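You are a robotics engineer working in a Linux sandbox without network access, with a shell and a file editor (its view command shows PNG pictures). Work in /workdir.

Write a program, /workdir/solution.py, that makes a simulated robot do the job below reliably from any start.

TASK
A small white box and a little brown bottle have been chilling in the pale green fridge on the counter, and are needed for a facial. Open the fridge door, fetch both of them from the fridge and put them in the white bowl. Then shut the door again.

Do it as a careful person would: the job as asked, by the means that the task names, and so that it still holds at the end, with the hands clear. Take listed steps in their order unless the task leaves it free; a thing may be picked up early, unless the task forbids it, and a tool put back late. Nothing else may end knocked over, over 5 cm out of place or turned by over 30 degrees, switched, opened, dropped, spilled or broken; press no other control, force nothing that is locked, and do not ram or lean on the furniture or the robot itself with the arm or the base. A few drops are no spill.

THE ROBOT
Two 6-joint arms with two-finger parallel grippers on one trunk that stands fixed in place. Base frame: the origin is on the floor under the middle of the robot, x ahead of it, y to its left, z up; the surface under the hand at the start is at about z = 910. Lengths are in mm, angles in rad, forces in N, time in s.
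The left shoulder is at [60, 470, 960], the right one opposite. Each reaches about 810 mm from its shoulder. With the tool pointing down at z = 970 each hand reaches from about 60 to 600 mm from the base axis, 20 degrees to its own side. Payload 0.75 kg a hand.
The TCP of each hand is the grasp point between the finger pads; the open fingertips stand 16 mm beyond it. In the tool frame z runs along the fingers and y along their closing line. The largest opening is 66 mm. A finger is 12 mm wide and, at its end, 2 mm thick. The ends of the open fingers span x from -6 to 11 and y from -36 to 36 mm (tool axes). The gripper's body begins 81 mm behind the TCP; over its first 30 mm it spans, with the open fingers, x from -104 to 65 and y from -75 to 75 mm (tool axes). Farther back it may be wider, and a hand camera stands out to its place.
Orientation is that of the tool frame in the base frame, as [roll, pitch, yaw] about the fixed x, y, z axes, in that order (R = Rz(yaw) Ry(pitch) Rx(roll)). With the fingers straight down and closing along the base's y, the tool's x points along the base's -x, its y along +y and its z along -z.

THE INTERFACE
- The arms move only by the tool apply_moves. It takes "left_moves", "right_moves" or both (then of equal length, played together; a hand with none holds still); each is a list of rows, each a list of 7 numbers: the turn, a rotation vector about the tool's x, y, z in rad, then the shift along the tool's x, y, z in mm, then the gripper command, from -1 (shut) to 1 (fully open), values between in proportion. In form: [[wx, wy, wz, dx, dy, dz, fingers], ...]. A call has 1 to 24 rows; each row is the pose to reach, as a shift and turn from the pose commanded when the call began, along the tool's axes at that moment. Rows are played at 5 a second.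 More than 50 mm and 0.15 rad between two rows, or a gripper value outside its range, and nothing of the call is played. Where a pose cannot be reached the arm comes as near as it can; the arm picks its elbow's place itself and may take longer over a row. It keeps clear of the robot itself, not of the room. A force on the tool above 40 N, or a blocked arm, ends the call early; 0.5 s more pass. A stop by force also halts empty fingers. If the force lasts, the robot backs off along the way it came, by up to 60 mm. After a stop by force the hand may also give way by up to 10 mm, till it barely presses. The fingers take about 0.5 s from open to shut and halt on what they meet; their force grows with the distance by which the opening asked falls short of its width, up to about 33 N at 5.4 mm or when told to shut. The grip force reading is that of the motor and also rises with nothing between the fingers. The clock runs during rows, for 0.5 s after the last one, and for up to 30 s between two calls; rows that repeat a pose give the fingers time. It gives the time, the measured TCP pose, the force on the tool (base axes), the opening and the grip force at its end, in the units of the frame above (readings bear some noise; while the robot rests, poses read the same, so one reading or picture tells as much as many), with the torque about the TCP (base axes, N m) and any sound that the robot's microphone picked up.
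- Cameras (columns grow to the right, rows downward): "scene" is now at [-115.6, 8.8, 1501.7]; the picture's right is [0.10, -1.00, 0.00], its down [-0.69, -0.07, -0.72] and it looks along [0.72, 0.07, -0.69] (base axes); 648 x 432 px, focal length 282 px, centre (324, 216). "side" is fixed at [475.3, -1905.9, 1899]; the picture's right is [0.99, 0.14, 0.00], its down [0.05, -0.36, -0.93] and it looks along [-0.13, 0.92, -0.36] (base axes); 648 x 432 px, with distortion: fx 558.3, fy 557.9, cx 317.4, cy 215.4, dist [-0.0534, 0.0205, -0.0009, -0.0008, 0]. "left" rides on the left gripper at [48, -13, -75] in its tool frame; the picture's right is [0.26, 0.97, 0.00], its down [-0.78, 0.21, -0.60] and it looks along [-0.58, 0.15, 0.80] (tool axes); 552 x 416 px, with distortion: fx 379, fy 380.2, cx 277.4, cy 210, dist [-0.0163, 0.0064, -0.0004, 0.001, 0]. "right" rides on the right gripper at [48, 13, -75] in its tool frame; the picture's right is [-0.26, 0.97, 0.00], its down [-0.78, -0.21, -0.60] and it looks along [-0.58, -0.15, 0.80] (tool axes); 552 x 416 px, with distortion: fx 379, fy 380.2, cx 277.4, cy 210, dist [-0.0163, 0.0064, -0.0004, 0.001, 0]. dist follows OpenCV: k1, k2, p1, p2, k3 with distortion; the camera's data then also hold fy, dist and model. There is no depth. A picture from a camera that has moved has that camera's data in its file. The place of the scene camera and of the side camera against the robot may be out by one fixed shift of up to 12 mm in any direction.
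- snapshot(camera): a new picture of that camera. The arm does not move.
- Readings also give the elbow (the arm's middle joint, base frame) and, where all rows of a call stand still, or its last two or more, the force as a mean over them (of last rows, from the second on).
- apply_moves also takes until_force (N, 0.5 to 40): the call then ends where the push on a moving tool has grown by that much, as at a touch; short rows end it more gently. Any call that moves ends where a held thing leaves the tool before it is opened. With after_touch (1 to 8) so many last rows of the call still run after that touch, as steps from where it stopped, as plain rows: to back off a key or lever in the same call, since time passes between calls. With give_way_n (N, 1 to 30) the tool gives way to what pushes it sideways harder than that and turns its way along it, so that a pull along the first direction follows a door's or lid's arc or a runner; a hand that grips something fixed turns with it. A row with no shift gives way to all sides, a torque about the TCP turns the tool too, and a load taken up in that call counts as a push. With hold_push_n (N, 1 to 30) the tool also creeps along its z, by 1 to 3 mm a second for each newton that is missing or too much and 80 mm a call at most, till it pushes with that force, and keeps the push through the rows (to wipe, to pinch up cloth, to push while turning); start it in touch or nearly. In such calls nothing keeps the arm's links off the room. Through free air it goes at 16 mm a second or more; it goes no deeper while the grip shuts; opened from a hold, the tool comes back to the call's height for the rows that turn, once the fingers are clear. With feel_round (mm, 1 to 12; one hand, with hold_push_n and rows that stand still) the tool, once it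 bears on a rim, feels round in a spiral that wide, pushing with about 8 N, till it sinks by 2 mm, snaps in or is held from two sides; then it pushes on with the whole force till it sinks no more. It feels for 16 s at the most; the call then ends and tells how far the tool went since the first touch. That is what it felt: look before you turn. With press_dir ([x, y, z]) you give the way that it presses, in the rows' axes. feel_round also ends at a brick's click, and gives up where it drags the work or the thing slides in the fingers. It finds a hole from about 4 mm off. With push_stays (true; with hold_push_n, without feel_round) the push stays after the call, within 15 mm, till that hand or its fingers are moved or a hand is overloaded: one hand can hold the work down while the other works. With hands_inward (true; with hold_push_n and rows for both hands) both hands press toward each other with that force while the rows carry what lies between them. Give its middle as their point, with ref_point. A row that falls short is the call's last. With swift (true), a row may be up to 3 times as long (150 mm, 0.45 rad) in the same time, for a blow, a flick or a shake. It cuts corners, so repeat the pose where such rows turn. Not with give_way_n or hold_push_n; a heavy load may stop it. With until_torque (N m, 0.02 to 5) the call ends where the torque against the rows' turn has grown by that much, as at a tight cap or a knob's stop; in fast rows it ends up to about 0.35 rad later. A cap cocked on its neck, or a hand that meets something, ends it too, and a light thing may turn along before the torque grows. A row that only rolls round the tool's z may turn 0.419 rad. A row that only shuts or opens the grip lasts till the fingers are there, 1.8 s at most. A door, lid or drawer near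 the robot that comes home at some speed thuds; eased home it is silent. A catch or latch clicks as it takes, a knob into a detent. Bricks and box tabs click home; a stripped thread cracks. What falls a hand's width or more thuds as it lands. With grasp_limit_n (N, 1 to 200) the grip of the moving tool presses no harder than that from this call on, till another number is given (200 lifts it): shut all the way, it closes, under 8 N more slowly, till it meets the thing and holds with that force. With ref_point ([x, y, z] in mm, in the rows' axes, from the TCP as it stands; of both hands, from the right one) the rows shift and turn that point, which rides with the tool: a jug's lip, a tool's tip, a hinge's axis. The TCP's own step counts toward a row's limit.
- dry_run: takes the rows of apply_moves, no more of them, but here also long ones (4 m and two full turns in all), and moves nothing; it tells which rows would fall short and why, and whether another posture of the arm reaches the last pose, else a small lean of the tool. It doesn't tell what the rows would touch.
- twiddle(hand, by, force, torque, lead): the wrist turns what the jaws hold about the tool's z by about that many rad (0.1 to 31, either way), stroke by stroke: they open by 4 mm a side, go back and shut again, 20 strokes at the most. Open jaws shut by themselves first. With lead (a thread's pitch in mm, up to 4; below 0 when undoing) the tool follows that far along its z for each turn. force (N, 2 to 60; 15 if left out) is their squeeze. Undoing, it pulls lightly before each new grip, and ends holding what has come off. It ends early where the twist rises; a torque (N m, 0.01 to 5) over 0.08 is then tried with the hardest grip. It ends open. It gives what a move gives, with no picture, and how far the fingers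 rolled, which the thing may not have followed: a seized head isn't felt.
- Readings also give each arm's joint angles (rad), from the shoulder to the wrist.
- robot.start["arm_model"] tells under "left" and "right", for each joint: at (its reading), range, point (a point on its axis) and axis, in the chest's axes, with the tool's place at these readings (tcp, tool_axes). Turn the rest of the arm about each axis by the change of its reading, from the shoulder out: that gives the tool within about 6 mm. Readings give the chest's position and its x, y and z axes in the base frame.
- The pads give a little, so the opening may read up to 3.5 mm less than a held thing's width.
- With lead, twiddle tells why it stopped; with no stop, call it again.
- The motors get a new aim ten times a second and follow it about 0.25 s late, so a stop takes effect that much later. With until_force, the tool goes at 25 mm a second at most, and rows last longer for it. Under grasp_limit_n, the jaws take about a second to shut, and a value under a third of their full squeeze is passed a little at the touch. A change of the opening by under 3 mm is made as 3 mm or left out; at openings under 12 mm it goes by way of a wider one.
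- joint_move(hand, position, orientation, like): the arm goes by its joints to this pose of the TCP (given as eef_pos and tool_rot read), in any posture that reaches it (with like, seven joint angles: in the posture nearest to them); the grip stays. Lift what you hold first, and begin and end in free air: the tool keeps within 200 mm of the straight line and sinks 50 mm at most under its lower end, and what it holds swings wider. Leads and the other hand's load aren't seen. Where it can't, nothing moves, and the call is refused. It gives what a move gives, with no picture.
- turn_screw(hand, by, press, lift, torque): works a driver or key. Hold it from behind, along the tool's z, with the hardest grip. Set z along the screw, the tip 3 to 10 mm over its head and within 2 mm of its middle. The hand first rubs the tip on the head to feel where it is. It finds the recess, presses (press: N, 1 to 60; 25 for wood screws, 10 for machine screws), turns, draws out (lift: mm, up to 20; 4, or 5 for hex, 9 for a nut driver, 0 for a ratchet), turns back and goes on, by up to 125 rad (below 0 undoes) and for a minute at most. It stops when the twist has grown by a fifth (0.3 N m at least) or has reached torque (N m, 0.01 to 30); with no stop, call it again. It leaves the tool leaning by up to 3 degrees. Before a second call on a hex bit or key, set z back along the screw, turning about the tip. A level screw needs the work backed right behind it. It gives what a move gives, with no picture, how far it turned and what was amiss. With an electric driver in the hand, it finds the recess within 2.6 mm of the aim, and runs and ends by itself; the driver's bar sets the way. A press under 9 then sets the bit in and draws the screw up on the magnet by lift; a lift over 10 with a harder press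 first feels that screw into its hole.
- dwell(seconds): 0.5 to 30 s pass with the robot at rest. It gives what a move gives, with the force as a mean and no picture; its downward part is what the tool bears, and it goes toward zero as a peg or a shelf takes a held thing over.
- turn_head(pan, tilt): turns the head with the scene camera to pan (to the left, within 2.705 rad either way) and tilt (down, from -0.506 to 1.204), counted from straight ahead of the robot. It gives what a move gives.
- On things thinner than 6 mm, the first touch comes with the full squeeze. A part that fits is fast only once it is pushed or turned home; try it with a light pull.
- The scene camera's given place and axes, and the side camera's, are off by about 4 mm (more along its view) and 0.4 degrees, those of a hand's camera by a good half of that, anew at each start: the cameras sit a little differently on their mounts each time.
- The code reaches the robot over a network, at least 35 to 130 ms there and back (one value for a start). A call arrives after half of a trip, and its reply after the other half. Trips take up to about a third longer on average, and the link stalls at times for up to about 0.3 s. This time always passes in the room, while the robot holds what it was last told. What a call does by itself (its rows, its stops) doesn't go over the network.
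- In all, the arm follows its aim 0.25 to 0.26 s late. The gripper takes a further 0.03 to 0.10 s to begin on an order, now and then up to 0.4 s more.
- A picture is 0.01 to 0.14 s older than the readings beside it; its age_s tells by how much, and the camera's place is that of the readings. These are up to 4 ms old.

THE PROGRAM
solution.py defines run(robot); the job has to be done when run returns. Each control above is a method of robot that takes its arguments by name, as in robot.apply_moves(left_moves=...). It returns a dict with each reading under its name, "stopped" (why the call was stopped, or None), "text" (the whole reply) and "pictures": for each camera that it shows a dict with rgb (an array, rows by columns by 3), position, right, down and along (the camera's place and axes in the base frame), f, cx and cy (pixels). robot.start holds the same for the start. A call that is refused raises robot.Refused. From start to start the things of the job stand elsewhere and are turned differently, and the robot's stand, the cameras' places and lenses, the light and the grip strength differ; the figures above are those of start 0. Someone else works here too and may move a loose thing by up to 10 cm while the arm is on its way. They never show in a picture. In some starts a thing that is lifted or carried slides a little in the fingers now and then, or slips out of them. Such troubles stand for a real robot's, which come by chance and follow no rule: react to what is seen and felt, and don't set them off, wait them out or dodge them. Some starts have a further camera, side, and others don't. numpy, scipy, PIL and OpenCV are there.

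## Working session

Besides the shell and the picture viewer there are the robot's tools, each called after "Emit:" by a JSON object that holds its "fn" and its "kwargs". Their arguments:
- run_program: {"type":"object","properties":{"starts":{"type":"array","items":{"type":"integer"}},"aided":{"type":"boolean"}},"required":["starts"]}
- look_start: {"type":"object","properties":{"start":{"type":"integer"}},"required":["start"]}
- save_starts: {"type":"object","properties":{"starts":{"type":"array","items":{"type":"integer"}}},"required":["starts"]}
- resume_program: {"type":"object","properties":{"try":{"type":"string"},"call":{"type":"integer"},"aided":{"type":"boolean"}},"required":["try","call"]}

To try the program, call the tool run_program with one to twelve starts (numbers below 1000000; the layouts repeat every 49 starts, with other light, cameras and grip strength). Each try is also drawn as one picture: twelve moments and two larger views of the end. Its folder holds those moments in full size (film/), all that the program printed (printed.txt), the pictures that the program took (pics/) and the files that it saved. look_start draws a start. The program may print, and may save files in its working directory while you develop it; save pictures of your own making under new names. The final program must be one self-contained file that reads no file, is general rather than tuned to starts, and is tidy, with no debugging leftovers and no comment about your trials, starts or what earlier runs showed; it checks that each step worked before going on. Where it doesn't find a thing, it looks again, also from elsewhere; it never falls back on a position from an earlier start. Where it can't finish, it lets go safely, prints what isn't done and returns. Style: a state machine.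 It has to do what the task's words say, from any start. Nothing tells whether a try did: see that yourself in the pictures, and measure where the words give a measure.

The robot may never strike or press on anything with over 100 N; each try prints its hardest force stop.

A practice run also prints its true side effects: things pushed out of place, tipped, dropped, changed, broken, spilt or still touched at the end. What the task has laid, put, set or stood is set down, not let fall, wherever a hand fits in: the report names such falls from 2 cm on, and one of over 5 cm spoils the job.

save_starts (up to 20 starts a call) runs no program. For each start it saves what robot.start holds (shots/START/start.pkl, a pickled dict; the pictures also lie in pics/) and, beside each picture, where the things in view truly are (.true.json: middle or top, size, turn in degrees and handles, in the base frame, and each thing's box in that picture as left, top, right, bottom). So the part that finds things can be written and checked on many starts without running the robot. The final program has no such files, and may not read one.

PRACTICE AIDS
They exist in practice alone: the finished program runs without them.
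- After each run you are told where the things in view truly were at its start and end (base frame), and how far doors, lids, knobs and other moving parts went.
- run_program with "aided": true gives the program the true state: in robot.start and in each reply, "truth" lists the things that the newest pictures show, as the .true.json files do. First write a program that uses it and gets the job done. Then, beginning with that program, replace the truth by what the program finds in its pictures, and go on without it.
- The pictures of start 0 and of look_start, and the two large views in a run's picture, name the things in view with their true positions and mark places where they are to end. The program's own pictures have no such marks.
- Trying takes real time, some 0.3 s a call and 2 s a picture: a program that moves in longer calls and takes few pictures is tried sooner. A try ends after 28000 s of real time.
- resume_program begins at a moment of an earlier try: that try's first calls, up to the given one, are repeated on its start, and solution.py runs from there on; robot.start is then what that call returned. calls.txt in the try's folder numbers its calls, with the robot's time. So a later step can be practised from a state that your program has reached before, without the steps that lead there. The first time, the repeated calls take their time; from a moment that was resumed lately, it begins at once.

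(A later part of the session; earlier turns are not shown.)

View /workdir/m.png

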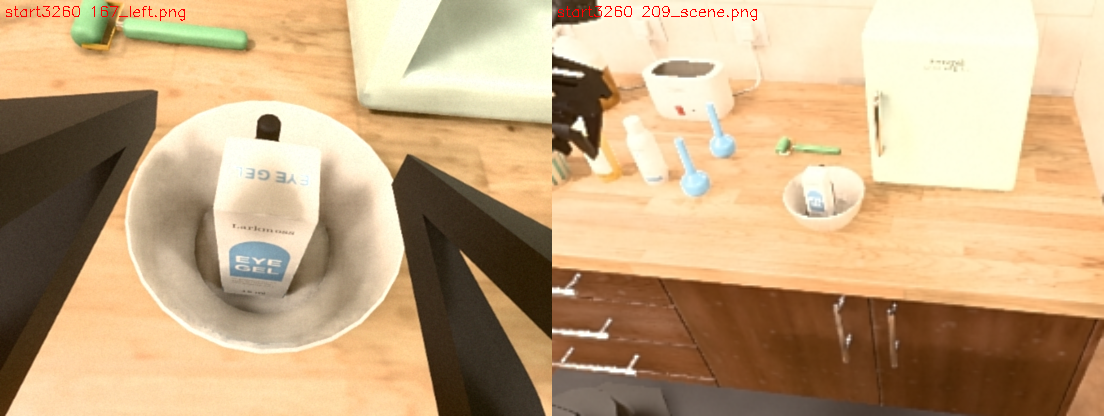

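```bash
cd /workdir && cat src/a_head.py && cat src/d_job.py | head -420
```

```text
"""Fetch the bottle and the box from the little fridge, stand them in the bowl, shut the door.

The head camera finds things roughly; each hand then finds them again with its own camera,
because a hand truly lies some way from where its motors say it is. Lengths are in mm and
angles in degrees.
"""
import copy
from collections import Counter

import cv2
import numpy as np
from scipy.ndimage import gaussian_filter1d
from scipy.spatial.transform import Rotation


# ---------------------------------------------------------------- geometry

def vec(*values):
    return np.array(values, float)


def unit(v):
    return v / np.linalg.norm(v)


def flat(v):
    return vec(v[0], v[1], 0)


def turn(axis, degrees):
    return Rotation.from_rotvec(np.asarray(axis, float) * np.radians(degrees)).as_matrix()


def spin(degrees):
    return turn(UP, degrees)


def bearing(v):
    return np.degrees(np.arctan2(v[1], v[0]))


def tool(heading, pitch, roll=0):
    """Tool axes for fingers that point along a heading and down from level by pitch."""
    return spin(heading) @ turn((0, 1, 0), 90 + pitch) @ spin(roll)


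def span(half, step):
    """Steps from -half to half, zero among them."""
    return step * np.arange(-(half // step), half // step + 1)


def grid(*axes):
    return np.stack(np.meshgrid(*axes, indexing='ij'), -1).reshape(-1, len(axes)).astype(float)


def cuboid(low, high):
    return grid(*zip(low, high))


def rounded(low, high, radius):
    ways = np.array([unit(w) for w in grid(*[(-1, 0, 1)] * 3) if w.any()])
    corners = cuboid(np.add(low, radius), np.subtract(high, radius))
    return (corners[:, None] + radius * ways).reshape(-1, 3)


def lathe(profile, sides=24):
    a = np.linspace(0, 2 * np.pi, sides, endpoint=False)
    return np.concatenate([np.c_[r * np.cos(a), r * np.sin(a), np.full(sides, z)] for r, z in profile])


def tube(centres, radius):
    ball = lathe([(radius * np.cos(a), radius * np.sin(a)) for a in np.linspace(-np.pi / 2, np.pi / 2, 7)], 12)
    return (np.array(centres, float)[:, None] + ball).reshape(-1, 3)


UP = vec(0, 0, 1)
LEVEL = np.eye(3)
COUNTER = 910.0


# ---------------------------------------------------------------- room for the hand

FRIDGE_BLOCKS = [((-140, 110, 0), (140, 135, 310)), ((-140, -135, 0), (140, -110, 310)),
                 ((-140, -135, 0), (140, 135, FRIDGE_FLOOR)), ((-140, -135, 285), (140, 135, 310)),
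                 ((-130, -110, 186), (140, 110, 194)), ((110, -135, 0), (140, 135, 310))]
HAND_BODY = np.concatenate([grid((-20, 20), span(75, 15), (-81, -96, -111)), cuboid((40, -30, -88), (65, 30, -68)),
                            grid(np.linspace(-104, -50, 7), span(22, 22), (-90, -81)), cuboid((-111, -22, -116), (-75, 22, -96)),
                            lathe([(35, -130), (35, -165), (35, -200)], 8)])


def finger_points(opening):
    return np.array([(x * a, y * (opening / 2 + b), z) for x in (-1, 1) for y in (-1, 1)
                     for a, b, z in ((6, 2, 16), (14, 9, 0), (21, 16, -16), (28, 22, -32), (25, 28, -60))])


def gap_to_block(points, low, high):
    beyond = np.maximum(np.subtract(low, points), np.subtract(points, high))
    return (np.linalg.norm(np.maximum(beyond, 0), axis=1) + np.minimum(beyond.max(1), 0)).min()


def gap_to_column(points, radius, low, high):
    beyond = np.c_[np.linalg.norm(points[:, :2], axis=1) - radius, np.maximum(low - points[:, 2], points[:, 2] - high)]
    return (np.linalg.norm(np.maximum(beyond, 0), axis=1) + np.minimum(beyond.max(1), 0)).min()


def height_over_bowl(points):
    """How far points, given from the bowl's foot, could sink before one meets the bowl or the counter."""
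    surface = np.interp(np.linalg.norm(points[:, :2], axis=1), (42, 50, 60, 67, 73, 80), (BOWL_FLOOR, 14, 31, BOWL_HEIGHT, BOWL_HEIGHT, 0))
    return (points[:, 2] - surface).min()


# ---------------------------------------------------------------- the two things to fetch

class Item:
    """A thing to fetch. It is taken near its top, by fingers that lean toward its foot; lying, it may be taken by either end.

    `propped` lists how it can rest against a low edge: its lean, and how far its middle then is from the edge.
    """

    def __init__(self):
        self.pose = self.way_out = None
        self.inside, self.in_bowl = True, False
        self.false_leads = []

    @property
    def lying(self):
        return self.pose.lean > 45

    @property
    def astray(self):
        """Whether it has been moved and is neither in the bowl nor seen in the fridge."""
        return bool(self.way_out) and not self.in_bowl and not (self.pose and self.inside)

    @property
    def opening(self):
        return WIDE if self.pose is None else min(WIDE, self.snug_opening + 6 * self.lying)

    def grip_pose(self, pose, around, lean, roll):
        if self.lying:
            rot = turn(pose.rot[:, 2], roll) @ tool(bearing(-pose.rot[:, 2]) + around, 90 - lean)
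            return pose.at(UP * self.grip_height * (1 if abs(around) < 90 else -1)) - rot[:, 2] * (5 + abs(roll) / 5), rot
        rot = pose.rot @ tool(around, lean, 180)
        return pose.at(UP * self.grip_height) + rot[:, 2] * self.depth(lean), rot

    def misfit(self, around):
        """What speaks against coming from this side."""
        if not self.lying:
            return self.misfit_standing(around)
        aslant = abs((around + 90) % 180 - 90)
        return 0.15 * aslant + 100 * (aslant > 30) + self.misfit_head_down * (abs(around) > 90)

    def is_held(self, width):
        return self.widths[0] < width < self.widths[1]

    def is_held_too_low(self, width):
        return False

    def untried(self, spots, lean):
        """Those of the spots where it hasn't been sought in vain."""
        for lead in self.false_leads:
            if abs(lead.lean - lean) < 20:
                spots = spots[np.linalg.norm(spots - lead.pos, axis=1) > 40]
        return spots


class Bottle(Item):
    name, hull, in_hand, steadiness = 'bottle', FLASK, BOTTLE, 0.003
    radius, half_width, half_height, off_middle = 15, 14.5, 46.5, 25
    grip_height, snug_opening, squeeze, widths = 20.5, 46, 15, (5, 32)
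    misfit_head_down, rolls, propped = 20, (0, -15, 15), ((50, 18),)

    def depth(self, lean):
        """Steep fingers stop short, so that they hold the collar and not the sloping shoulder."""
        return 3 - 0.4 * max(0, lean - 35)

    def is_held_too_low(self, width):
        """The fingers are then on the shoulder, which they would squeeze out."""
        return not self.lying and 17 < width < self.widths[1]

    def model(self, inside, lying, from_foot=False):
        return BOTTLE_FROM_FOOT if from_foot else BOTTLE

    def least_share(self):
        return 0.33 if self.lying else 0.42

    def has_colour(self, cool, red):
        return red > 0.22

    def headings(self, step):
        return [0]

    def headings_in_hand(self, width, around):
        return [0]

    def misfit_standing(self, around):
        return 0


class Box(Item):
    name, hull, steadiness = 'box', CARTON, 0.005
    radius, half_width, half_height, off_middle = 22, 16.5, 52.5, 17.5
    grip_height, snug_opening, squeeze, widths = 25.5, WIDE, 8, (26, 51)
    misfit_head_down, rolls, propped = 0, (0,), ((35, 16), (62, 40))

    @property
    def in_hand(self):
        """Once it has fallen, its label may face any way."""
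        return [('white', LID), ('paper', CARTON), ('blue', LABEL) if self.inside and not self.lying else ('pale', CARTON)]

    def depth(self, lean):
        return 6

    def model(self, inside, lying, from_foot=False):
        faces = [('white' if inside else 'pale', CARTON)]
        return faces + [('blue', LABEL)] if inside and not lying else faces

    def least_share(self):
        return 0.42 if self.inside else 0.65

    def has_colour(self, cool, red):
        return (cool > 0.25) & (red < -0.08)

    def headings(self, step):
        return span(48, step)

    def headings_in_hand(self, width, around):
        return [0, 7] if width < 39 else span(16, 8) - around

    def misfit_standing(self, around):
        return 0.05 * abs((around + 45) % 90 - 45)


# ---------------------------------------------------------------- the job

AJAR, HANDOVER, DOOR_OPEN = 8.0, 28.0, 95.0
BEAR_DOWN = 1.8
HEAD_POSES = ((0.12, 0.7), (-0.05, 0.62), (0.35, 0.8), (0.12, 0.5))
WAITING = vec(280, 300, 1200), tool(-5, 30, 180)
LYING = [spin(a) @ turn((0, 1, 0), 90) for a in range(0, 360, 15)]


class Job:
    """The states are the methods from `survey` on; each returns the name of the next one."""

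    def __init__(self, robot):
        self.robot = robot
        self.left, self.right = Arm(robot, 'left'), Arm(robot, 'right')
        self.items = [Bottle(), Box()]
        self.item = self.plan = self.held = self.beside_bottle = None
        self.fridge = self.bowl = self.bowl_at_first = self.before = None
        self.bowl_shift = self.item_shift = self.bowl_slid = vec(0, 0, 0)
        self.askew = LEVEL
        self.angle = 0.0
        self.on_handle, self.lifted = None, False
        self.fetching = self.pulling = self.door_is_shut = True
        self.tries = Counter()

    # -- looking with the head

    def overview(self):
        view = View(self.robot.snapshot(camera='scene')['pictures']['scene'])
        for link in self.left.links() + self.right.links():
            view.hide_black(link)
        return view

    def overviews(self):
        """The usual picture, then others with the head turned elsewhere."""
        yield self.overview()
        for pan, tilt in HEAD_POSES[1:]:
            self.robot.turn_head(pan=pan, tilt=tilt)
            view = self.overview()
            self.robot.turn_head(pan=HEAD_POSES[0][0], tilt=HEAD_POSES[0][1])
            yield view

    def see_bowl(self, view, reach=130):
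        """Find the bowl. Where it is partly hidden, a fit from its last place may be truer than a fresh search."""
        guess = self.bowl or Pose(vec(420, 230, COUNTER))
        finds = [find_on_counter(view, BOWL, guess, distance, 0) for distance in (reach, 0)]
        bowl, share, score = max(finds, key=lambda found: found[1] * (found[2] > 0.3))
        log('   see_bowl', bowl.pos, 'q%.2f s%.2f' % (share, score))
        if share > 0.6 and score > 0.3:
            self.bowl = bowl
        return self.bowl is bowl

    def fit_cabinet(self, view, *angles):
        """The fridge's pose and the share of its outline that agrees, leaving out the door at these angles."""
        view = view.copy()
        for angle in angles:
            view.hide(door_pose(self.fridge, angle).at(DOOR[0][1]))
        fridge, share, score = find_on_counter(view, CABINET if min(angles) > 50 else CABINET[:1], self.fridge, 50, 20)
        log('   see_cabinet', fridge.pos, round(fridge.yaw, 1), 'q%.2f s%.2f' % (share, score))
        return fridge, share if score > 0.17 else 0

    def see_cabinet(self, view):
        fridge, share = self.fit_cabinet(view, self.angle)
        if share > (0.33 if self.angle > 50 else 0.55):
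            self.fridge = fridge
        return self.fridge is fridge

    def see_door(self):
        """Measure the door's angle; the hands have to be away from it. The hinge is taken to have stayed, unless it plainly hasn't."""
        for view in self.overviews():
            guess = door_pose(self.fridge, self.angle)
            rough, _ = search(view, DOOR, guess.pos[None], [spin(a) @ guess.rot for a in span(45, 1)], spacing=4)
            door, share = fit(view, DOOR, rough, (1.5, 1.5, 0.7), (0.2, 0.2, 3), (5, 4, 3, 2.5))
            moved, moved_share, _ = find_on_counter(view, DOOR, guess, 35, 30)
            log('   see_door', door.pos, round(door.yaw, 1), 'q%.2f' % share, 'free', moved.pos, round(moved.yaw, 1), 'q%.2f' % moved_share)
            if moved_share > max(share + 0.12, 0.35):
                door, share, self.angle = moved, moved_share, moved.yaw - self.fridge.yaw
                self.see_cabinet(view)
                self.fridge = Pose(door.pos - self.fridge.rot @ HINGE, self.fridge.rot)
            if share > 0.35:
                self.angle = door.yaw - self.fridge.yaw
                self.see_bowl(view)
                return
        raise Trouble("I can't see the door")

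    def see_in_fridge(self, view, item):
        spots = item.untried(self.fridge.at(grid(np.arange(-132, 80, 4), span(96, 3), [FRIDGE_FLOOR + item.half_height])), 0)
        model = item.model(True, False)
        pose, score = search(view, model, spots, [self.fridge.rot], gap=1.5, spacing=2.5)
        log('   see_in_fridge', item.name, pose.pos, 's%.2f' % score)
        item.pose, item.inside = fit(view, model, pose, (5, 5, 0.5), (0.1, 0.1, 0.1), (2, 1.5))[0] if score > 0.28 else None, True

    def ways_propped(self, item):
        """How the item may lean from the counter onto the fridge's sill or the bowl's rim: not inside, its lean, spots and turns."""
        ways, sill = [], Pose(self.fridge.at((-144, 0, 0)), self.fridge.rot)
        rim = [Pose(self.bowl.pos - spin(a)[:, 0] * BOWL_RADIUS, spin(a)) for a in range(0, 360, 45)]
        for edge in [sill] + rim:
            for lean, away in item.propped:
                tilt = turn((0, 1, 0), lean)
                spots = edge.at(grid(span(12, 4) - away, span(120 if edge is sill else 36, 3), [-(item.hull @ tilt[2]).min()]))
                ways.append((False, lean, spots, [spin(a) @ edge.rot @ tilt for a in span(30, 10)]))
        return ways

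    def see_anywhere(self, view, item, gap, shift=0):
        """Ways in which the item may be standing, leaning or lying, on the counter or the fridge's floor: merit, pose, and whether inside.

        A lying item's head may be hidden, so every other search goes by its foot.
        """
        by_foot = self.tries['search'] % 2
        view.hide(self.bowl.at(BOWL[0][1]) + shift, int(gap))
        for other in self.items:
            if other is not item and other.pose:
                view.hide(other.pose.at(other.hull) + shift, int(gap))
        counter = grid(np.arange(220, 700, 4), np.arange(-320, self.bowl.pos[1] + 160, 4), [COUNTER])
        local = self.fridge.local(counter)
        counter = counter[(np.abs(local[:, :2]) > (150, 145)).any(1) & (local[:, 0] > COUNTER_EDGE - 20) & (local[:, 0] < 0)]
        floor = self.fridge.at(grid(np.arange(-136, 80, 4), span(96, 4), [FRIDGE_FLOOR]))
        ways = [(inside, lean, surface + UP * height, turns) for inside, surface in ((False, counter), (True, floor))
                for lean, height, turns in ((90, item.half_width, LYING), (0, item.half_height, [spin(a) for a in item.headings(15)]))]
        leads = []
        for inside, lean, spots, turns in ways + self.ways_propped(item):
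            lying = lean == 90
            spots, model = item.untried(spots, lean) + shift, item.model(inside, lying, lying and by_foot)
            spots = spots[view.shows(spots)]
            if len(spots):
                pose, score = search(view, model, spots, turns, gap, 2 * gap)
                share = fit(view, model, pose, (6, 6, 4), (4, 4, 6), (1.5 * gap, gap, max(1.5, gap / 2)))[1]
                log('   see_anywhere', item.name, inside, lean, len(spots), pose.pos, pose.rot[:, 2], 's%.2f q%.2f' % (score, share))
                poses = [pose]
                if lying and item.hull is FLASK:
                    near = spots[np.linalg.norm(spots - pose.pos, axis=1) < 50]
                    end_for_end = [spin(180 + a) @ pose.rot for a in span(45, 15)]
                    poses.append(search(view, model, near, end_for_end, gap, 2 * gap)[0])
                leads += [(min(share, 2 * score) + 0.05 * lying, pose.moved(-shift), inside) for pose in poses]
        return sorted((lead for lead in leads if lead[0] > 0.55), key=lambda lead: -lead[0])[:6]

    # -- the door

    def bowl_in_way(self):
        """How far the bowl reaches into the door's sweep."""
        from_hinge = self.fridge.local(self.bowl.pos) - HINGE
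        return DOOR_SWEEP + BOWL_RADIUS + 2 - np.hypot(*from_hinge[:2]) if from_hinge[0] < 20 else 0

    @property
    def outward(self):
        """The way to pull the shut door: a little toward the handle's side, so that the fridge doesn't turn."""
        return spin(-12) @ -self.fridge.rot[:, 0]

    def handle(self, angle):
        door = door_pose(self.fridge, angle)
        return Pose(door.at(BAR), door.rot)

    def door_grip(self, arm, angle):
        """The hand's pose on the handle at this angle of the door.

        To pull, the left hand comes from the side and has a finger behind the bar, which would slip out of a straight pinch;
        it holds low, so that the fridge doesn't tip. To push, it comes from the front and higher up, clear of the filled bowl.
        """
        if arm is self.right:
            heading, pitch = next((pair for pair in ((20, 20), (25, 15), (30, 12), (35, 8))
                                   if arm.stretch(self.handle(0).pos, tool(*pair)) < 577), (40, 5))
            rot, up, depth = tool(heading + (85 - heading) * angle / DOOR_OPEN, pitch + (38 - pitch) * min(1, angle / 40)), -5, -1
        elif self.pulling:
            rot, up, depth = tool(self.fridge.yaw - 58 + 0.65 * angle, 30 + 0.18 * angle), -24, 3
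        else:
            rot, up, depth = tool(self.fridge.yaw - 8 + 0.7 * angle, 15), 10, -1
        return self.handle(angle).pos + arm.shift + UP * up + rot[:, 2] * depth, rot

    def sight_handle(self, arm):
        """Learn where the handle is in this arm's readings: how far off from a distance, then how far aside and up from close by.

        A faint outline is believed once two looks agree on it.
        """
        handle, earlier = self.handle(self.angle), None
        from_side = arm is self.left and self.pulling
        rot = self.door_grip(arm, self.angle)[1]
        ahead, level_view = unit(flat(rot[:, 2])), tool(bearing(rot[:, 2]), 36)
        for back in (230, 200, 170, 140):
            spot = handle.pos + flat(arm.shift) - ahead * back + UP * 10
            log('   far look', back, 'leeway %.0f' % arm.leeway(spot, level_view))
            if arm.leeway(spot, level_view) < 0 and back > 140:
                continue
            arm.move(spot, level_view, step=45, opening=WIDE, rest=1)
            seen, plain = find_handle(arm.look(), handle.moved(flat(arm.shift)), 32, 60, from_side)
            log('   handle far', seen.pos - handle.pos, 'q%.2f' % plain)
            if plain > 1 or plain > 0.6 and earlier and np.linalg.norm(seen.pos - earlier.pos) < 15:
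                arm.shift, enough = flat(seen.pos - handle.pos), min(0.92, plain - 0.1)
                break
            earlier = seen
        else:
            raise Trouble("I can't see the handle")
        for back, reach in ((100, 36), (60, 12)):
            pos, rot = self.door_grip(arm, self.angle)
            arm.move(pos - rot[:, 2] * back, rot, rest=1)
            arm.settle()
            view, guess = arm.look(), handle.moved(arm.shift)
            seen, plain = find_handle(view, guess, 0, reach, from_side)
            if plain > enough:
                aside = np.cross(UP, unit(flat(seen.pos - view.pos)))
                arm.shift = flat(arm.shift) + aside * (aside @ (seen.pos - guess.pos)) + UP * np.clip(0.8 * (seen.pos - handle.pos)[2], -15, 15)
            log('   handle near', seen.pos - handle.pos, 'q%.2f' % plain, 'shift', arm.shift)

    def take_handle(self, arm):
        """Grip the handle, and fit the hand's arc to where the fingers have come to rest."""
        fresh = self.on_handle is not arm
        if not fresh and arm.opening == 0:
            return self.check_handle(arm)
        if fresh:
            self.leave_handle()
            arm.park()
            self.sight_handle(arm)
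            pos, rot = self.door_grip(arm, self.angle)
            from_side = arm is self.left and self.pulling
            pos = pos - self.handle(self.angle).rot[:, 0] * 2.5 * from_side
            arm.move(pos - rot[:, 2] * 25, step=20, opening=27 if from_side else 30, rest=1)
            arm.settle()
            self.on_handle = arm
            arm.try_follow([(pos, rot)], step=12)
        arm.grip(0, grasp_limit_n=200)
        self.check_handle(arm)
        axes = self.handle(self.angle).rot
        miss = flat(arm.pos - self.door_grip(arm, self.angle)[0]) @ axes
        if not fresh:
            self.angle -= np.degrees(miss[0] / BAR[1])
        arm.shift, arm.lead = arm.shift + axes @ (miss * (fresh, 1, 0)), UP * arm.lead[2]
        log('   anchor', miss, 'shift', arm.shift, 'angle %.1f' % self.angle)

    def check_handle(self, arm):
        if not 5 < arm.width < 16:
            raise Trouble('the handle is not between the fingers')

    def leave_handle(self):
        arm, self.on_handle = self.on_handle, None
        if arm:
            arm.relax()
            arm.grip(32)
            clear = arm.goal - arm.goal_rot[:, 2] * 90 + UP * 20
            out = flat(clear - arm.shoulder)
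            drawn_in = clear - unit(out) * max(0, np.linalg.norm(out) - 470) + UP * 50
            arm.try_follow([(pos, arm.goal_rot) for pos in (arm.goal - arm.goal_rot[:, 2] * 35, clear, drawn_in)], step=20)
            arm.park()

    def soft_way(self, arm):
        """The part of a pull on the shut door that lies across the arm, where the arm is a soft spring."""
        across = unit(np.cross(UP, arm.pos - arm.shoulder))
        return across * (across @ self.outward)

    def draw_steadily(self, arm):
        """Raise the pull on the handle till the door comes, and bear down a little so that the fridge's feet hold.

        The arm is stiff along its length and soft across it, so each of the two parts of the pull is raised in its own way.
        """
        start, out = arm.pos.copy(), -self.fridge.rot[:, 0]
        pos, rot = self.door_grip(arm, self.angle)
        inward = unit(flat(arm.shoulder - pos))
        across = np.cross(inward, UP)
        draw, swivel = 2.0, 0.0
        for k in range(23):
            dip = np.clip(0.3 * (k - 3), 0, BEAR_DOWN)
            arm.try_follow([arm.swivelled(pos + inward * draw, rot, swivel, dip)])
            log('   advance %.1f R %.1f T %.1f draw %.1f swivel %.1f' % ((arm.pos - start) @ out, -arm.force @ inward, -arm.force @ across, draw, swivel))
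            if (arm.pos - start) @ out > 10 + abs(swivel):
                break
            pull, wish = -arm.force @ inward, min(20 + 1.4 * k, np.sqrt(max(0, 36 ** 2 - (arm.force @ across) ** 2 - arm.force[2] ** 2)))
            draw += -1.5 if arm.stopped else np.clip((wish - pull) / 6, -1.5, 2.5)
            if pull > wish - 9:
                swivel += 0.45 * self.soft_way(arm) @ across
```

```bash
cd /workdir && cat src/d_job.py | tail -n +421
```

```text
        for angle, part in ((4, 0.5), (6, 0.2)):
            arm.try_follow([arm.swivelled(*self.door_grip(arm, angle), swivel * part, dip * part)], step=8)

    def tug(self, arm):
        """Give the handle a short, brisk pull, which the fridge's own mass resists."""
        pos, rot = self.door_grip(arm, self.angle)
        pulls = (0, 32 + 4 * self.tries['catch'])
        arm.try_follow([arm.swivelled(pos + self.outward * pull, rot, 0, BEAR_DOWN) for pull in pulls], step=48)

    def unlatch(self, arm):
        """Pull the door off its catch, and see that the fridge itself has stayed put."""
        start = arm.pos.copy()
        before, share_before = self.fit_cabinet(self.overview(), 0, AJAR)
        (self.tug if self.tries['catch'] else self.draw_steadily)(arm)
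        self.tries['catch'] += 1
        arm.try_follow([self.door_grip(arm, AJAR)], step=8)
        self.check_handle(arm)
        view = self.overview()
        after, share_after = self.fit_cabinet(view, 0, AJAR)
        self.see_bowl(view)
        self.angle = AJAR
        slid = min(share_before, share_after) > 0.45 and np.linalg.norm(after.pos - before.pos) > 10
        log('   slid %.1f' % np.linalg.norm(after.pos - before.pos), 'came %.1f' % ((start - arm.pos) @ self.fridge.rot[:, 0]))
        if slid or (start - arm.pos) @ self.fridge.rot[:, 0] < 15:
            self.swing(arm, 0)
            raise Trouble('the door sticks')

    def swing(self, arm, angle):
        while abs(angle - self.angle) > 0.1:
            end = self.angle + np.clip(angle - self.angle, -32, 32)
            arm.follow([self.door_grip(arm, a) for a in np.linspace(self.angle, end, 9)[1:]], step=25)
            self.angle = end
            self.check_handle(arm)

    def press_home(self, arm):
        """Ease the door on till its catch clicks, or till something holds the hand back."""
        soft = self.soft_way(arm)
        for k in range(13):
            if arm.heard_click or np.linalg.norm(flat(arm.pos - arm.goal)) > 32:
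                break
            pos, rot = self.door_grip(arm, max(4.5 - 1.2 * k, -5))
            if not arm.try_follow([(pos - soft * 5 * max(0, k - 2), rot)]):
                break
        self.angle = 0.0

    # -- the items

    def wanted(self):
        return [item for item in self.items if self.fetching and not item.in_bowl and self.tries[item.name] < 7]

    def filled(self):
        return any(item.in_bowl for item in self.items)

    def holding(self):
        return self.item is not None and self.left.opening == 0 and self.item.is_held(self.left.width)

    def room(self, pos, rot, item):
        """How far the left hand at this pose stays from everything but the item and what it rests on."""
        fingers = Pose(pos, rot).at(finger_points(item.opening))
        fingers[:, 2] += 14 * item.lying * (fingers[:, 2] < item.pose.pos[2] + 5)
        points = np.r_[fingers, Pose(pos, rot).at(HAND_BODY)]
        local = self.fridge.local(points)
        gaps = [gap_to_block(local, *block) for block in FRIDGE_BLOCKS]
        gaps += [gap_to_block(door_pose(self.fridge, self.angle).local(points), (0, 0, 0), (26, 267, 310)),
                 gap_to_column(self.bowl.local(points), BOWL_RADIUS, 0, BOWL_HEIGHT), points[:, 2].min() - COUNTER]
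        gaps += [gap_to_column(other.pose.local(points), other.radius, -other.half_height, other.half_height)
                 for other in self.items if other is not item and other.pose]
        return min(gaps)

    def plan_grip(self, item):
        """The best way to take the item: its merit, the margin it leaves, and the fingers' way round it, lean and roll about it."""
        def rated(around, lean, roll):
            pos, rot = item.grip_pose(item.pose, around, lean, roll)
            offsets = (0,) if item.inside else (0, -rot[:, 2] * 40, UP * 120)
            reach = min(self.left.leeway(pos + self.item_shift + offset, rot) for offset in offsets)
            if reach < -10:
                return -100, -100
            room = min(self.room(pos - rot[:, 2] * back, rot, item) + back / 20 for back in (0, 20, 40, 70))
            margin = min(reach, 16, room if item.inside else room - 8)
            over_counter = BOWL_FLOOR + item.half_height + item.grip_height + (HAND_BODY @ tool(0, lean, 180)[2]).min()
            cramped = 1.5 * max(0, 3 - margin) + 0.4 * max(0, 22 - over_counter)
            end_on = 0.5 * max(0, lean - 40) * (item.pose.pos[2] > COUNTER + BOWL_HEIGHT and item.lying and not item.inside)
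            return margin - cramped - end_on - item.misfit(around) - 0.03 * abs(lean - 20) - 0.3 * abs(roll), margin

        sides = [around for around in range(-180, 180, 5) if item.misfit(around) < 99]
        leans = np.r_[np.arange(7.5, 35, 2.5), np.arange(35, 76, 5)]
        return max((*rated(*way), *way) for way in grid(sides, leans, item.rolls if item.lying else [0]))

    def bowl_hems_in(self, item):
        """Whether the item is close beside the bowl, on the fridge's side, and the bowl is empty and can yield."""
        apart = flat(self.bowl.pos - item.pose.pos)
        beside = not item.inside and 0.5 * np.linalg.norm(apart) < apart @ self.fridge.rot[:, 1] < 150
        return beside and not self.filled() and not self.tries['make_room'] and self.bowl_in_way() > -90

    def over_bowl(self, lean):
        """The hand's axes over the bowl, and the level way in which its fingers point."""
        heading = bearing(self.bowl.pos - self.left.shoulder) + 25
        return tool(heading, lean, 180), spin(heading)[:, 0]

    def spot_bowl(self, view):
        """Learn from the left hand's picture where the bowl is in that hand's readings, and how the hand is askew.

        Past a held item only a short arc of the rim shows; an unexpected tilt of it needs better evidence.
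        """
        arm, rim = self.left, self.bowl.moved(UP * BOWL_HEIGHT)
        seen, share = find_near(view, RIM, rim.moved(self.bowl_shift), 45)
        unexpected = self.holding() and Pose(seen.pos, self.askew.T @ seen.rot).lean > 3.5
        if share < (0.8 if unexpected else 0.6):
            return None
        self.bowl_shift, self.askew = arm.pos + (seen.pos - arm.pos) @ seen.rot - rim.pos, seen.rot
        log('   spot_bowl', self.bowl_shift, Rotation.from_matrix(seen.rot).as_rotvec() * 57.3, 'q%.2f' % share)
        return seen

    def spot_bowl_past_box(self, view):
        """The box hides most of the rim. A steep hand sees enough of it to tell where it is, though not how it tilts."""
        arm, rim = self.left, self.bowl.pos + UP * BOWL_HEIGHT + self.bowl_shift
        seen, share = best_fit(view, RIM, rim + grid(span(36, 3), span(36, 3), span(10, 10)), [self.askew], 5, 8, (1.5, 1.5, 0.1))
        log('   past box', flat(arm.pos + (seen.pos - arm.pos) @ seen.rot - rim), 'q%.2f' % share)
        if share > 0.4:
            self.bowl_shift = self.bowl_shift + flat(arm.pos + (seen.pos - arm.pos) @ seen.rot - rim)

    def look_at(self, target, pitch, distance):
        arm = self.left
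        rot = tool(bearing(target - arm.shoulder) + 25, pitch, 180)
        arm.move(arm.vantage(target + self.bowl_shift, rot, distance), rot, step=45, opening=WIDE, rest=1)
        return arm.look()

    def sight_item(self, view, guess, inside, reach):
        """The item's pose in a picture from the left hand, and the share of its outline that agrees."""
        item, lying = self.item, guess.lean > 45
        model = item.model(inside, lying, unit(guess.pos - view.pos) @ guess.rot[:, 2] > 0.6)
        turns = [spin(a) for a in (0, -12, 12)] if lying else [LEVEL]
        return find_near(view, model, guess, reach, turns, 10 if lying or item.hull is CARTON else 0.1)

    def sight_bowl(self):
        """Look into the bowl with the empty hand. Gives the picture and the rim's pose in it."""
        arm = self.left
        rot, ahead = self.over_bowl(25)
        for back, up in ((45, 160), (70, 200), (20, 240)):
            arm.move(self.bowl.pos + self.bowl_shift - ahead * back + UP * up, rot, step=40, opening=WIDE, rest=1)
            self.see_bowl(self.overview())
            view = arm.look()
            rim = self.spot_bowl(view)
            if rim:
                return view, rim
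        raise Trouble("the hand's camera doesn't show the bowl")

    def slide_bowl(self, way, distance):
        """Slide the bowl with the shut fingers: from within while it is empty, else from outside. Leaves off if it is moved meanwhile."""
        arm, origin = self.left, self.bowl.pos
        rot = tool(bearing(way) % 180 - 90, 85)
        arm.park()
        for height in (230, 290):
            arm.move(arm.vantage(origin + UP * BOWL_HEIGHT, rot, height), rot, step=45, opening=WIDE, rest=1)
            if self.spot_bowl(arm.look()):
                break
        else:
            raise Trouble("the hand's camera doesn't show the bowl")
        start = origin + self.bowl_shift + UP * BOWL_HEIGHT + way * (-92 if self.filled() else 42)
        arm.follow([(start + UP * 100, rot), (start + UP * 35, rot)], opening=0, rest=1)
        still_there = self.see_bowl(self.overview()) and np.linalg.norm(self.bowl.pos - origin) < 12
        if still_there:
            arm.move(start, step=20, rest=1)
            arm.settle()
            arm.lead = arm.lead + UP * 8
            rest = distance
            for _ in range(4):
                arm.move(arm.goal + way * rest, step=6, rest=1)
                seen = self.see_bowl(self.overview())
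                rest = distance - (self.bowl.pos - origin) @ way
                if not (seen and 2.5 < rest < 35):
                    break
        arm.follow([(arm.goal - way * 15, rot), (arm.goal - way * 15 + UP * 120, rot)], step=25)
        arm.park()
        if not any(self.see_bowl(view) for view in self.overviews()):
            raise Trouble("I can't see the bowl")
        if still_there:
            went = self.bowl.pos - origin
            pushed = way * np.clip(went @ way, 0, distance)
            self.bowl_slid = self.bowl_slid + (went if np.linalg.norm(went - pushed) < 30 else pushed)
            log('   bowl slid', self.bowl_slid)

    def bowl_out_of_place(self):
        """Whether the bowl has been slid too far to be left so. There is less leeway once it has also moved otherwise."""
        moved_otherwise = np.linalg.norm(self.bowl.pos - self.bowl_slid - self.bowl_at_first) > 15
        return np.linalg.norm(self.bowl_slid) > (22 if moved_otherwise else 43)

    def see_in_bowl(self, item):
        """See whether the item is in the bowl, and whether the bottle lies across the bowl's floor."""
        view, rim = self.sight_bowl()
        colours = view.colour[view.silhouette(rim.at(RIM[0][1] * (0.94, 0.94, 1))) > view.hidden]
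        r, g, b = (colours - np.median(colours, axis=0)).T
        log('   marks', item.name, item.has_colour(b - r, r - g).sum())
        item.in_bowl = item.has_colour(b - r, r - g).sum() > 40
        if item.in_bowl and item.hull is FLASK:
            floor = Pose(rim.at(UP * (BOWL_FLOOR - BOWL_HEIGHT)), rim.rot)
            _, standing = search(view, BOTTLE, floor.at(grid(span(36, 3), span(36, 3), [item.half_height])), [rim.rot], 5, 10)
            pose, lying = search(view, BOTTLE, floor.at(grid(span(9, 3), span(9, 3), [16])), [rim.rot @ rot for rot in LYING], 5, 10)
            log('   in bowl: standing %.2f lying %.2f' % (standing, lying), pose.rot[:, 2])
            self.beside_bottle = unit(np.cross(UP, pose.rot[:, 2])) if lying > max(standing + 0.05, 0.25) else None
        elif item.in_bowl:
            self.see_across_rim(view, rim, item)

    def see_across_rim(self, view, rim, item):
        """The box isn't in the bowl if it lies level on top of it."""
        model, finds = [('paper', CARTON), ('pale', CARTON)], []
        for lean, height in ((90, 17), (70, 4), (50, -4)):
            turns = [rim.rot @ spin(a) @ turn((0, 1, 0), lean) for a in range(0, 360, 15)]
            rough, score = search(view, model, rim.at(grid(span(60, 4), span(60, 4), [height])), turns, 5, 10)
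            pose, share = fit(view, model, rough, (6, 6, 8), (6, 6, 6), (7.5, 5, 4, 2.5))
            finds.append((score + share, rim.local(pose.pos), pose.rot[:, 2] @ rim.rot))
        log('   across', *['%.2f %.2f |' % (f[0], f[2][2]) for f in finds])
        merit, middle, axis = max(finds, key=lambda found: found[0])
        spot = self.bowl.pos + flat(middle) + UP * (BOWL_HEIGHT + item.half_width)
        if merit > 0.95 and abs(axis[2]) < 0.17 and len(item.untried(spot[None], 90)):
            item.pose, item.inside, item.in_bowl = Pose(spot, tool(bearing(axis), 0)), False, False

    def free_spot(self, item, yaw):
        """Where the item is to stand, from the bowl's middle: the first in the far half, the second in the near half or beside a lying bottle.

        The box gets a face toward the middle, since a corner would catch on the bottle.
        """
        ahead = self.over_bowl(0)[1]
        if self.beside_bottle is None:
            aslant = (yaw - bearing(ahead) + 45) % 90 - 45
            return spin(aslant) @ ahead * item.off_middle * (-1 if self.filled() else 1)
        return self.beside_bottle * (29 if self.beside_bottle @ ahead < 0 else -29)

    def carry(self, poses, step):
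        """Like following the poses, but on after a slide in the fingers, or a stop by the friction that a stretched arm reads as force."""
        arm = self.left
        for pose in poses:
            for _ in range(12 if arm.stretch(arm.pos, arm.rot) > 570 else 3):
                arrived = arm.try_follow([pose], step=step)
                if not self.item.is_held(arm.width):
                    raise Trouble(f'the {self.item.name} slipped out of the fingers')
                if arrived:
                    break
            else:
                raise Trouble(f'the left arm was held up: {arm.stopped or "out of reach"}')

    def see_held(self, view):
        """The held item's pose in the hand's axes. It may have slid or swung in the fingers, but more likely hasn't."""
        arm, item, (around, lean) = self.left, self.item, self.plan
        hand = Pose(arm.pos, arm.rot)
        last = Pose(hand.at(self.held.pos), arm.rot @ self.held.rot)

        def doubt(pose):
            return item.steadiness * Pose(pose.pos, last.rot.T @ pose.rot).lean + 0.003 * np.linalg.norm(pose.pos - last.pos)

        model = [(name, part - UP * item.grip_height) for name, part in item.in_hand]
        turns = [arm.rot @ tool(0, lean + a, 180).T @ spin(b) for a in sorted(span(70, 7), key=abs) if -25 < lean + a < 95
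                 for b in item.headings_in_hand(arm.width, around)]
        between_pads = hand.at(grid(np.arange(-18, 28, 3), span(3, 3), np.arange(-18, 28, 3)))
        seen, share = best_fit(view, model, between_pads, turns, 9, 4, (4, 4, 4), doubt)
        log('   held', arm.rot.T @ (seen.pos - arm.pos), Rotation.from_matrix(tool(0, lean, 180) @ arm.rot.T @ seen.rot).as_euler('zyx', degrees=True), 'q%.2f' % share)
< truncated lines 257-284 >
...ge.local(pos - self.item_shift)[0]
            return pos + self.fridge.rot[:, 0] * np.clip(beyond, 0, 90) * self.holding()

        arm, waiting = self.left, over_counter(WAITING[0])
        if arm.pos[2] < waiting[2] - 40:
            back = over_counter(arm.goal - arm.goal_rot[:, 2] * 90)
            if np.hypot(*arm.wrist(back, arm.goal_rot)[:2]) < 170:
                back = arm.goal
            arm.try_follow([(back + UP * 15, arm.goal_rot), (flat(back) + UP * max(back[2] + 15, COUNTER + 230), arm.goal_rot)])
        if np.linalg.norm(arm.pos - waiting) > 150:
            arm.try_follow([((arm.goal + waiting * 2) / 3, arm.goal_rot)], step=45)
        arm.travel(waiting, WAITING[1])

    # -- states

    def survey(self):
        self.left.park()
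        self.right.park()
        self.robot.turn_head(pan=HEAD_POSES[0][0], tilt=HEAD_POSES[0][1])
        for view in self.overviews():
            rough, _, _ = find_on_counter(view, SHUT_FRIDGE, Pose(vec(670, -50, COUNTER)), 260, 0)
            fridge, share, score = find_on_counter(view, SHUT_FRIDGE, rough, 28, 20)
            log('   fridge', fridge.pos, round(fridge.yaw, 1), 'q%.2f s%.2f' % (share, score))
            if share > 0.35 and self.see_bowl(view, 300):
                self.fridge, self.bowl_at_first = fridge, self.bowl.pos
                self.left.travel(*WAITING)
                self.sight_bowl()
                self.left.shift = self.item_shift = self.bowl_shift
                self.withdraw()
                return 'clear_way'
        raise Trouble("I can't see the fridge and the bowl")

    def clear_way(self):
        """Slide the bowl out of the door's sweep, no farther than is needed."""
        for _ in range(5):
            log('   lack %.1f' % self.bowl_in_way())
            if self.bowl_in_way() <= (1 if self.door_is_shut else 8):
                return 'open_door' if self.wanted() else 'shut_door'
            self.slide_bowl(unit(flat(self.bowl.pos - self.fridge.at(HINGE))), self.bowl_in_way() + 3)
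        raise Trouble("the bowl stays in the door's way")

    def open_door(self):
        """The left hand draws the door off its catch; the right one swings it wide and stays by the handle."""
        self.pulling = True
        if self.angle < 6:
            self.angle = 0.0
            self.take_handle(self.left)
            self.unlatch(self.left)
        self.door_is_shut = False
        if self.bowl_in_way() > 8:
            raise Trouble("the bowl is in the door's way")
        if self.angle < HANDOVER - 10:
            self.take_handle(self.left)
            self.swing(self.left, HANDOVER)
            self.leave_handle()
            self.see_door()
            if self.angle < HANDOVER - 10:
                raise Trouble('the door has not come along')
            return 'clear_way'
        if self.angle < DOOR_OPEN - 12:
            self.take_handle(self.right)
            self.swing(self.right, DOOR_OPEN)
            self.right.grip(26)
        return 'find_item'

    def find_item(self):
        """Choose what to fetch next. One item may hide or block the other, so they take turns after three attempts."""
        self.left.grip(max(self.left.opening, self.item.opening) if self.item else WIDE)
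        self.withdraw()
        view = next((view for view in self.overviews() if self.see_bowl(view) and self.see_cabinet(view)), None)
        if not view:
            raise Trouble("I can't see the bowl and the open fridge")
        self.before = self.before or view
        if self.bowl_in_way() > 8 and not self.filled() and self.tries['bowl'] < 2:
            self.tries['bowl'] += 1
            return 'clear_way'
        wanted = self.wanted()
        if not wanted:
            return 'give_up' if any(item.astray for item in self.items) else 'clear_way'
        for item in wanted:
            self.see_in_fridge(view, item)
        item = self.item = min(wanted, key=lambda item: self.tries[item.name] // 3)
        self.tries[item.name] += 1
        return 'pick' if item.pose else 'search'

    def search(self):
        """Look for an item that isn't standing in the fridge: in and on the bowl, from the head, then from close by."""
        item = self.item
        if item.way_out:
            self.see_in_bowl(item)
        if item.in_bowl:
            return 'find_item'
        self.withdraw()
        if item.pose:
            return 'pick'
        view = self.overview()
        view.hide_unchanged(self.before)
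        leads = self.see_anywhere(view, item, 1.5)
        sill, front = self.fridge.at((-130, 0, FRIDGE_FLOOR)), self.fridge.at((-260, 20, 0))
        for target, pitch in ((sill, 15), (front, 35), ((front + self.bowl.pos) / 2, 35), (self.bowl.pos, 35)):
            leads = leads or self.see_anywhere(self.look_at(target, pitch, 340), item, 5, self.bowl_shift)
        if not leads:
            item.false_leads.clear()
            raise Trouble(f"I can't find the {item.name}")
        if len(leads) > 1:
            _, pose, inside = leads[0]
            view = self.look_at(sill, 15, 340) if inside else self.look_at(pose.pos, 25, 320)
            for k, (merit, pose, inside) in enumerate(leads):
                seen, share = self.sight_item(view, pose.moved(self.bowl_shift), inside, 50)
                leads[k] = merit + share * (abs(seen.lean - pose.lean) < 20), pose, inside
            log('   votes', *[x for m, p, i in leads for x in ('%.2f' % m, p.pos, p.rot[:, 2], i, '|')])
        _, item.pose, item.inside = max(leads, key=lambda lead: lead[0])
        self.withdraw()
        return 'pick'

    def pick(self):
        arm, item = self.left, self.item
        merit, margin, around, lean, roll = self.plan_grip(item)
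        guess = item.pose.moved(self.item_shift)
        pos, rot = item.grip_pose(guess, around, lean, roll)
        log('   plan', item.name, 'merit %.1f' % merit, around, lean, roll, 'room %.0f' % self.room(pos - self.item_shift, rot, item), 'stretch %.0f' % arm.stretch(pos, rot))
        if margin < -6 and self.bowl_hems_in(item):
            return 'make_room'
        item.false_leads.append(item.pose)
        if margin < -12:
            raise Trouble(f'the hand has no room to take the {item.name}')
        if np.abs(arm.joints(pos, rot) - arm.angles)[6] > 1.2:
            arm.travel(WAITING[0] + vec(60, -60, -40), rot)
        lookout = pos - rot[:, 2] * 100 + rot[:, 0] * 20 * item.lying
        arm.follow([(pos - rot[:, 2] * 130 + UP * 30, rot), (lookout, rot)], step=45, opening=WIDE, rest=1)
        least = item.least_share()
        for reach, back, opening in ((45, 55, WIDE), (15, 25, item.opening), (10, 0, item.opening)):
            arm.settle()
            guess, share = self.sight_item(arm.look(), guess, item.inside, reach)
            log('   item', guess.pos - item.pose.pos, Rotation.from_matrix(guess.rot @ item.pose.rot.T).as_rotvec() * 57.3, 'q%.2f' % share)
            if share < least:
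                raise Trouble(f"the {item.name} isn't where it seemed to be")
            least = min(least, 0.42)
            pos, turned = item.grip_pose(guess, around, lean, roll)
            rot = turned if item.lying else rot
            if item.lying and share < 0.7:
                guess = Pose(guess.pos, spin(bearing(guess.rot[:, 2]) - bearing(item.pose.rot[:, 2])) @ item.pose.rot)
            arm.move(pos - rot[:, 2] * back, rot, step=20, opening=opening, rest=1)
        item.false_leads.clear()
        if not item.lying:
            arm.settle(5 if arm.stretch(pos, rot) > 570 else 2.5)  # a stretched arm sags when it draws back
            self.item_shift = guess.pos - item.pose.pos
        arm.grip(0, grasp_limit_n=item.squeeze)
        for _ in range(2):
            if item.is_held_too_low(arm.width):
                pos = pos + UP * 6
                arm.grip(item.opening)
                arm.follow([(pos - rot[:, 2] * 25 + UP * 15, rot), (pos, rot)], step=12, rest=1)
                arm.grip(0)
        if not item.inside and arm.width >= item.widths[1]:  # wedged aslant: draw it clear of the fridge
            pos = pos - self.fridge.rot[:, 0] * 30
            arm.try_follow([(pos, rot)], step=8, rest=2)
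        if not item.is_held(arm.width):
            raise Trouble(f'the fingers missed the {item.name}')
        steps = ((0, 0), (30, 3), (42, 25), (70, 100)) if item.inside else ((0, 0), (30, 3), (120, 15))
        item.way_out = [(pos + UP * up - flat(rot[:, 2]) * back, rot) for up, back in steps]
        depth = item.depth(lean)
        if item.pose.lean > 10:
            free_end = guess.rot[:, 2] * (1 if item.lying and abs(around) > 90 else -1)
            lean = np.degrees(np.arctan2(free_end @ rot[:, 2], -free_end @ rot[:, 0]))
        self.plan, self.held, self.lifted = (around, lean), Pose(-UP * depth, tool(0, lean, 180).T), False
        return 'lift'

    def make_room(self):
        """Slide the bowl a little along the counter, away from an item that has fallen beside it."""
        self.tries['make_room'] += 1
        self.slide_bowl(self.fridge.rot[:, 1], 40)
        return 'find_item'

    def lift(self):
        if not self.lifted:
            self.carry(self.item.way_out[1:2], 15)
            self.left.settle(20, 1)
            self.lifted = True
        self.carry(self.item.way_out[2:], 15)
        return 'place'

    def place(self):
        arm, item = self.left, self.item
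        clearance = UP * (115 if self.filled() else 80)
        if item.lying or not item.inside or self.tries['place']:
            self.withdraw()
        rot, ahead = self.over_bowl(max(self.plan[1], 7))
        back = np.clip(self.fridge.local(self.bowl.pos)[0] - COUNTER_EDGE - 25, 40, 110)
        hover = self.bowl.pos + self.bowl_shift - ahead * back + UP * (item.half_height + item.grip_height) + clearance
        self.carry([(flat(arm.goal) + UP * hover[2], arm.goal_rot), (hover, rot)], 35)
        for _ in range(5):
            if not any(self.see_bowl(view) for view in self.overviews()):
                raise Trouble("I can't see the bowl")
            view = arm.look(False)
            held = self.see_held(view)
            view.hide_fingers(arm.pos, arm.rot, arm.width)
            if item.hull is FLASK:
                self.spot_bowl(view)
            elif rot[2, 2] < -0.55:
                self.spot_bowl_past_box(view)
            lean, pos, at_rest = self.plan_rest(held)
            rot, ahead = self.over_bowl(lean)
            target = self.bowl.pos + self.bowl_shift + pos
            if np.linalg.norm(flat(target - arm.goal)) < 20:
                break
            self.carry([(target - ahead * 8 + clearance, rot)], 25)
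        else:
            raise Trouble("the bowl doesn't stay put")
        self.carry([(target - ahead * 3 + UP * 22, rot)], 15)
        arm.settle()
        if np.linalg.norm(arm.pos - arm.goal) > 20:
            self.carry([(target + clearance, rot)], 25)
            raise Trouble("the hand doesn't get to the bowl")
        self.carry([(target - UP * 3, rot)], 6)
        arm.grip(arm.width + 16)
        arm.move(arm.goal - rot[:, 2] * 35 + UP * 25, step=15)
        item.pose, item.inside = at_rest.moved(self.bowl.pos), False
        self.see_in_bowl(item)
        if not item.in_bowl:
            raise Trouble(f"I don't see the {item.name} in the bowl")
        return 'find_item'

    def put_back(self):
        """Set the item down where it was taken."""
        way_in = self.item.way_out[::-1]
        self.withdraw()
        self.left.travel(WAITING[0] + vec(60, -60, -40), way_in[0][1])
        self.carry(way_in, 15)
        return 'find_item'

    def shut_door(self):
        """The right hand shuts the door; where the shut door is far for it, the left one does the last part."""
        self.left.park()
        arm, self.pulling = self.right, False
        if arm.stretch(self.handle(0).pos, tool(20, 20)) > 562:
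            if self.angle > HANDOVER + 8:
                self.take_handle(arm)
                self.swing(arm, HANDOVER)
                self.leave_handle()
                self.see_door()
            arm = self.left
        arm.heard_click = False
        self.take_handle(arm)
        self.swing(arm, min(self.angle, 6))
        self.press_home(arm)
        self.leave_handle()
        self.see_door()
        log('   shut? click', arm.heard_click, 'angle %.1f' % self.angle)
        self.door_is_shut = arm.heard_click and self.angle < 6
        if not self.door_is_shut:
            self.tries['shut_door'] += 1
            raise Trouble('the door has not clicked shut')
        return 'return_bowl'

    def return_bowl(self):
        """Slide the bowl back if it had to go far for the door."""
        for _ in range(4):
            if self.bowl_out_of_place():
                self.slide_bowl(-unit(self.bowl_slid), np.linalg.norm(self.bowl_slid) - 8)
        return 'finish'

    def regain_door(self):
        self.leave_handle()
        self.left.park()
        self.right.park()
        self.see_door()
        return 'return_bowl' if self.angle < 1.5 and not self.wanted() else 'clear_way'

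    def give_up(self):
        arm = self.left
        self.leave_handle()
        if self.holding():
            arm.try_follow([(flat(arm.pos) + UP * (COUNTER + 10), arm.rot)], step=10, until_force=25)
            arm.grip(self.item.opening)
            self.withdraw()
        arm.park()
        self.right.park()
        return 'finish'

    def finish(self):
        undone = [f'the {item.name} is not in the bowl' for item in self.items if not item.in_bowl]
        if not self.door_is_shut:
            undone.append('the door may not be shut')
        if self.bowl_slid.any() and self.bowl_out_of_place():
            undone.append('the bowl is not back in its place')
        print('Not done: ' + '; '.join(undone) if undone else 'Both are in the bowl and the door is shut.')
        return None

    def after_trouble(self, state):
        """The state to go on with after this one has failed."""
        self.tries[state] += 1
        again = self.tries[state] < 4
        if state == 'give_up':
            return 'finish'
        if state == 'survey':
            return 'survey' if self.tries[state] < 2 else 'give_up'
        if state in ('lift', 'place', 'put_back') and self.holding():
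            return state if again else 'give_up' if state == 'put_back' else 'put_back'
        if state in ('search', 'pick', 'make_room', 'lift', 'place', 'put_back'):
            return 'find_item'
        if not again and self.wanted():
            self.fetching = False
            return 'regain_door'
        return 'regain_door' if again else 'give_up'


def run(robot):
    job = Job(robot)
    state = 'survey'
    while state:
        log('== ' + state)
        try:
            state = getattr(job, state)()
        except (Trouble, robot.Refused) as trouble:
            print(f'{state}: {trouble}')
            log('!! %s: %s' % (state, trouble))
            state = job.after_trouble(state)
```

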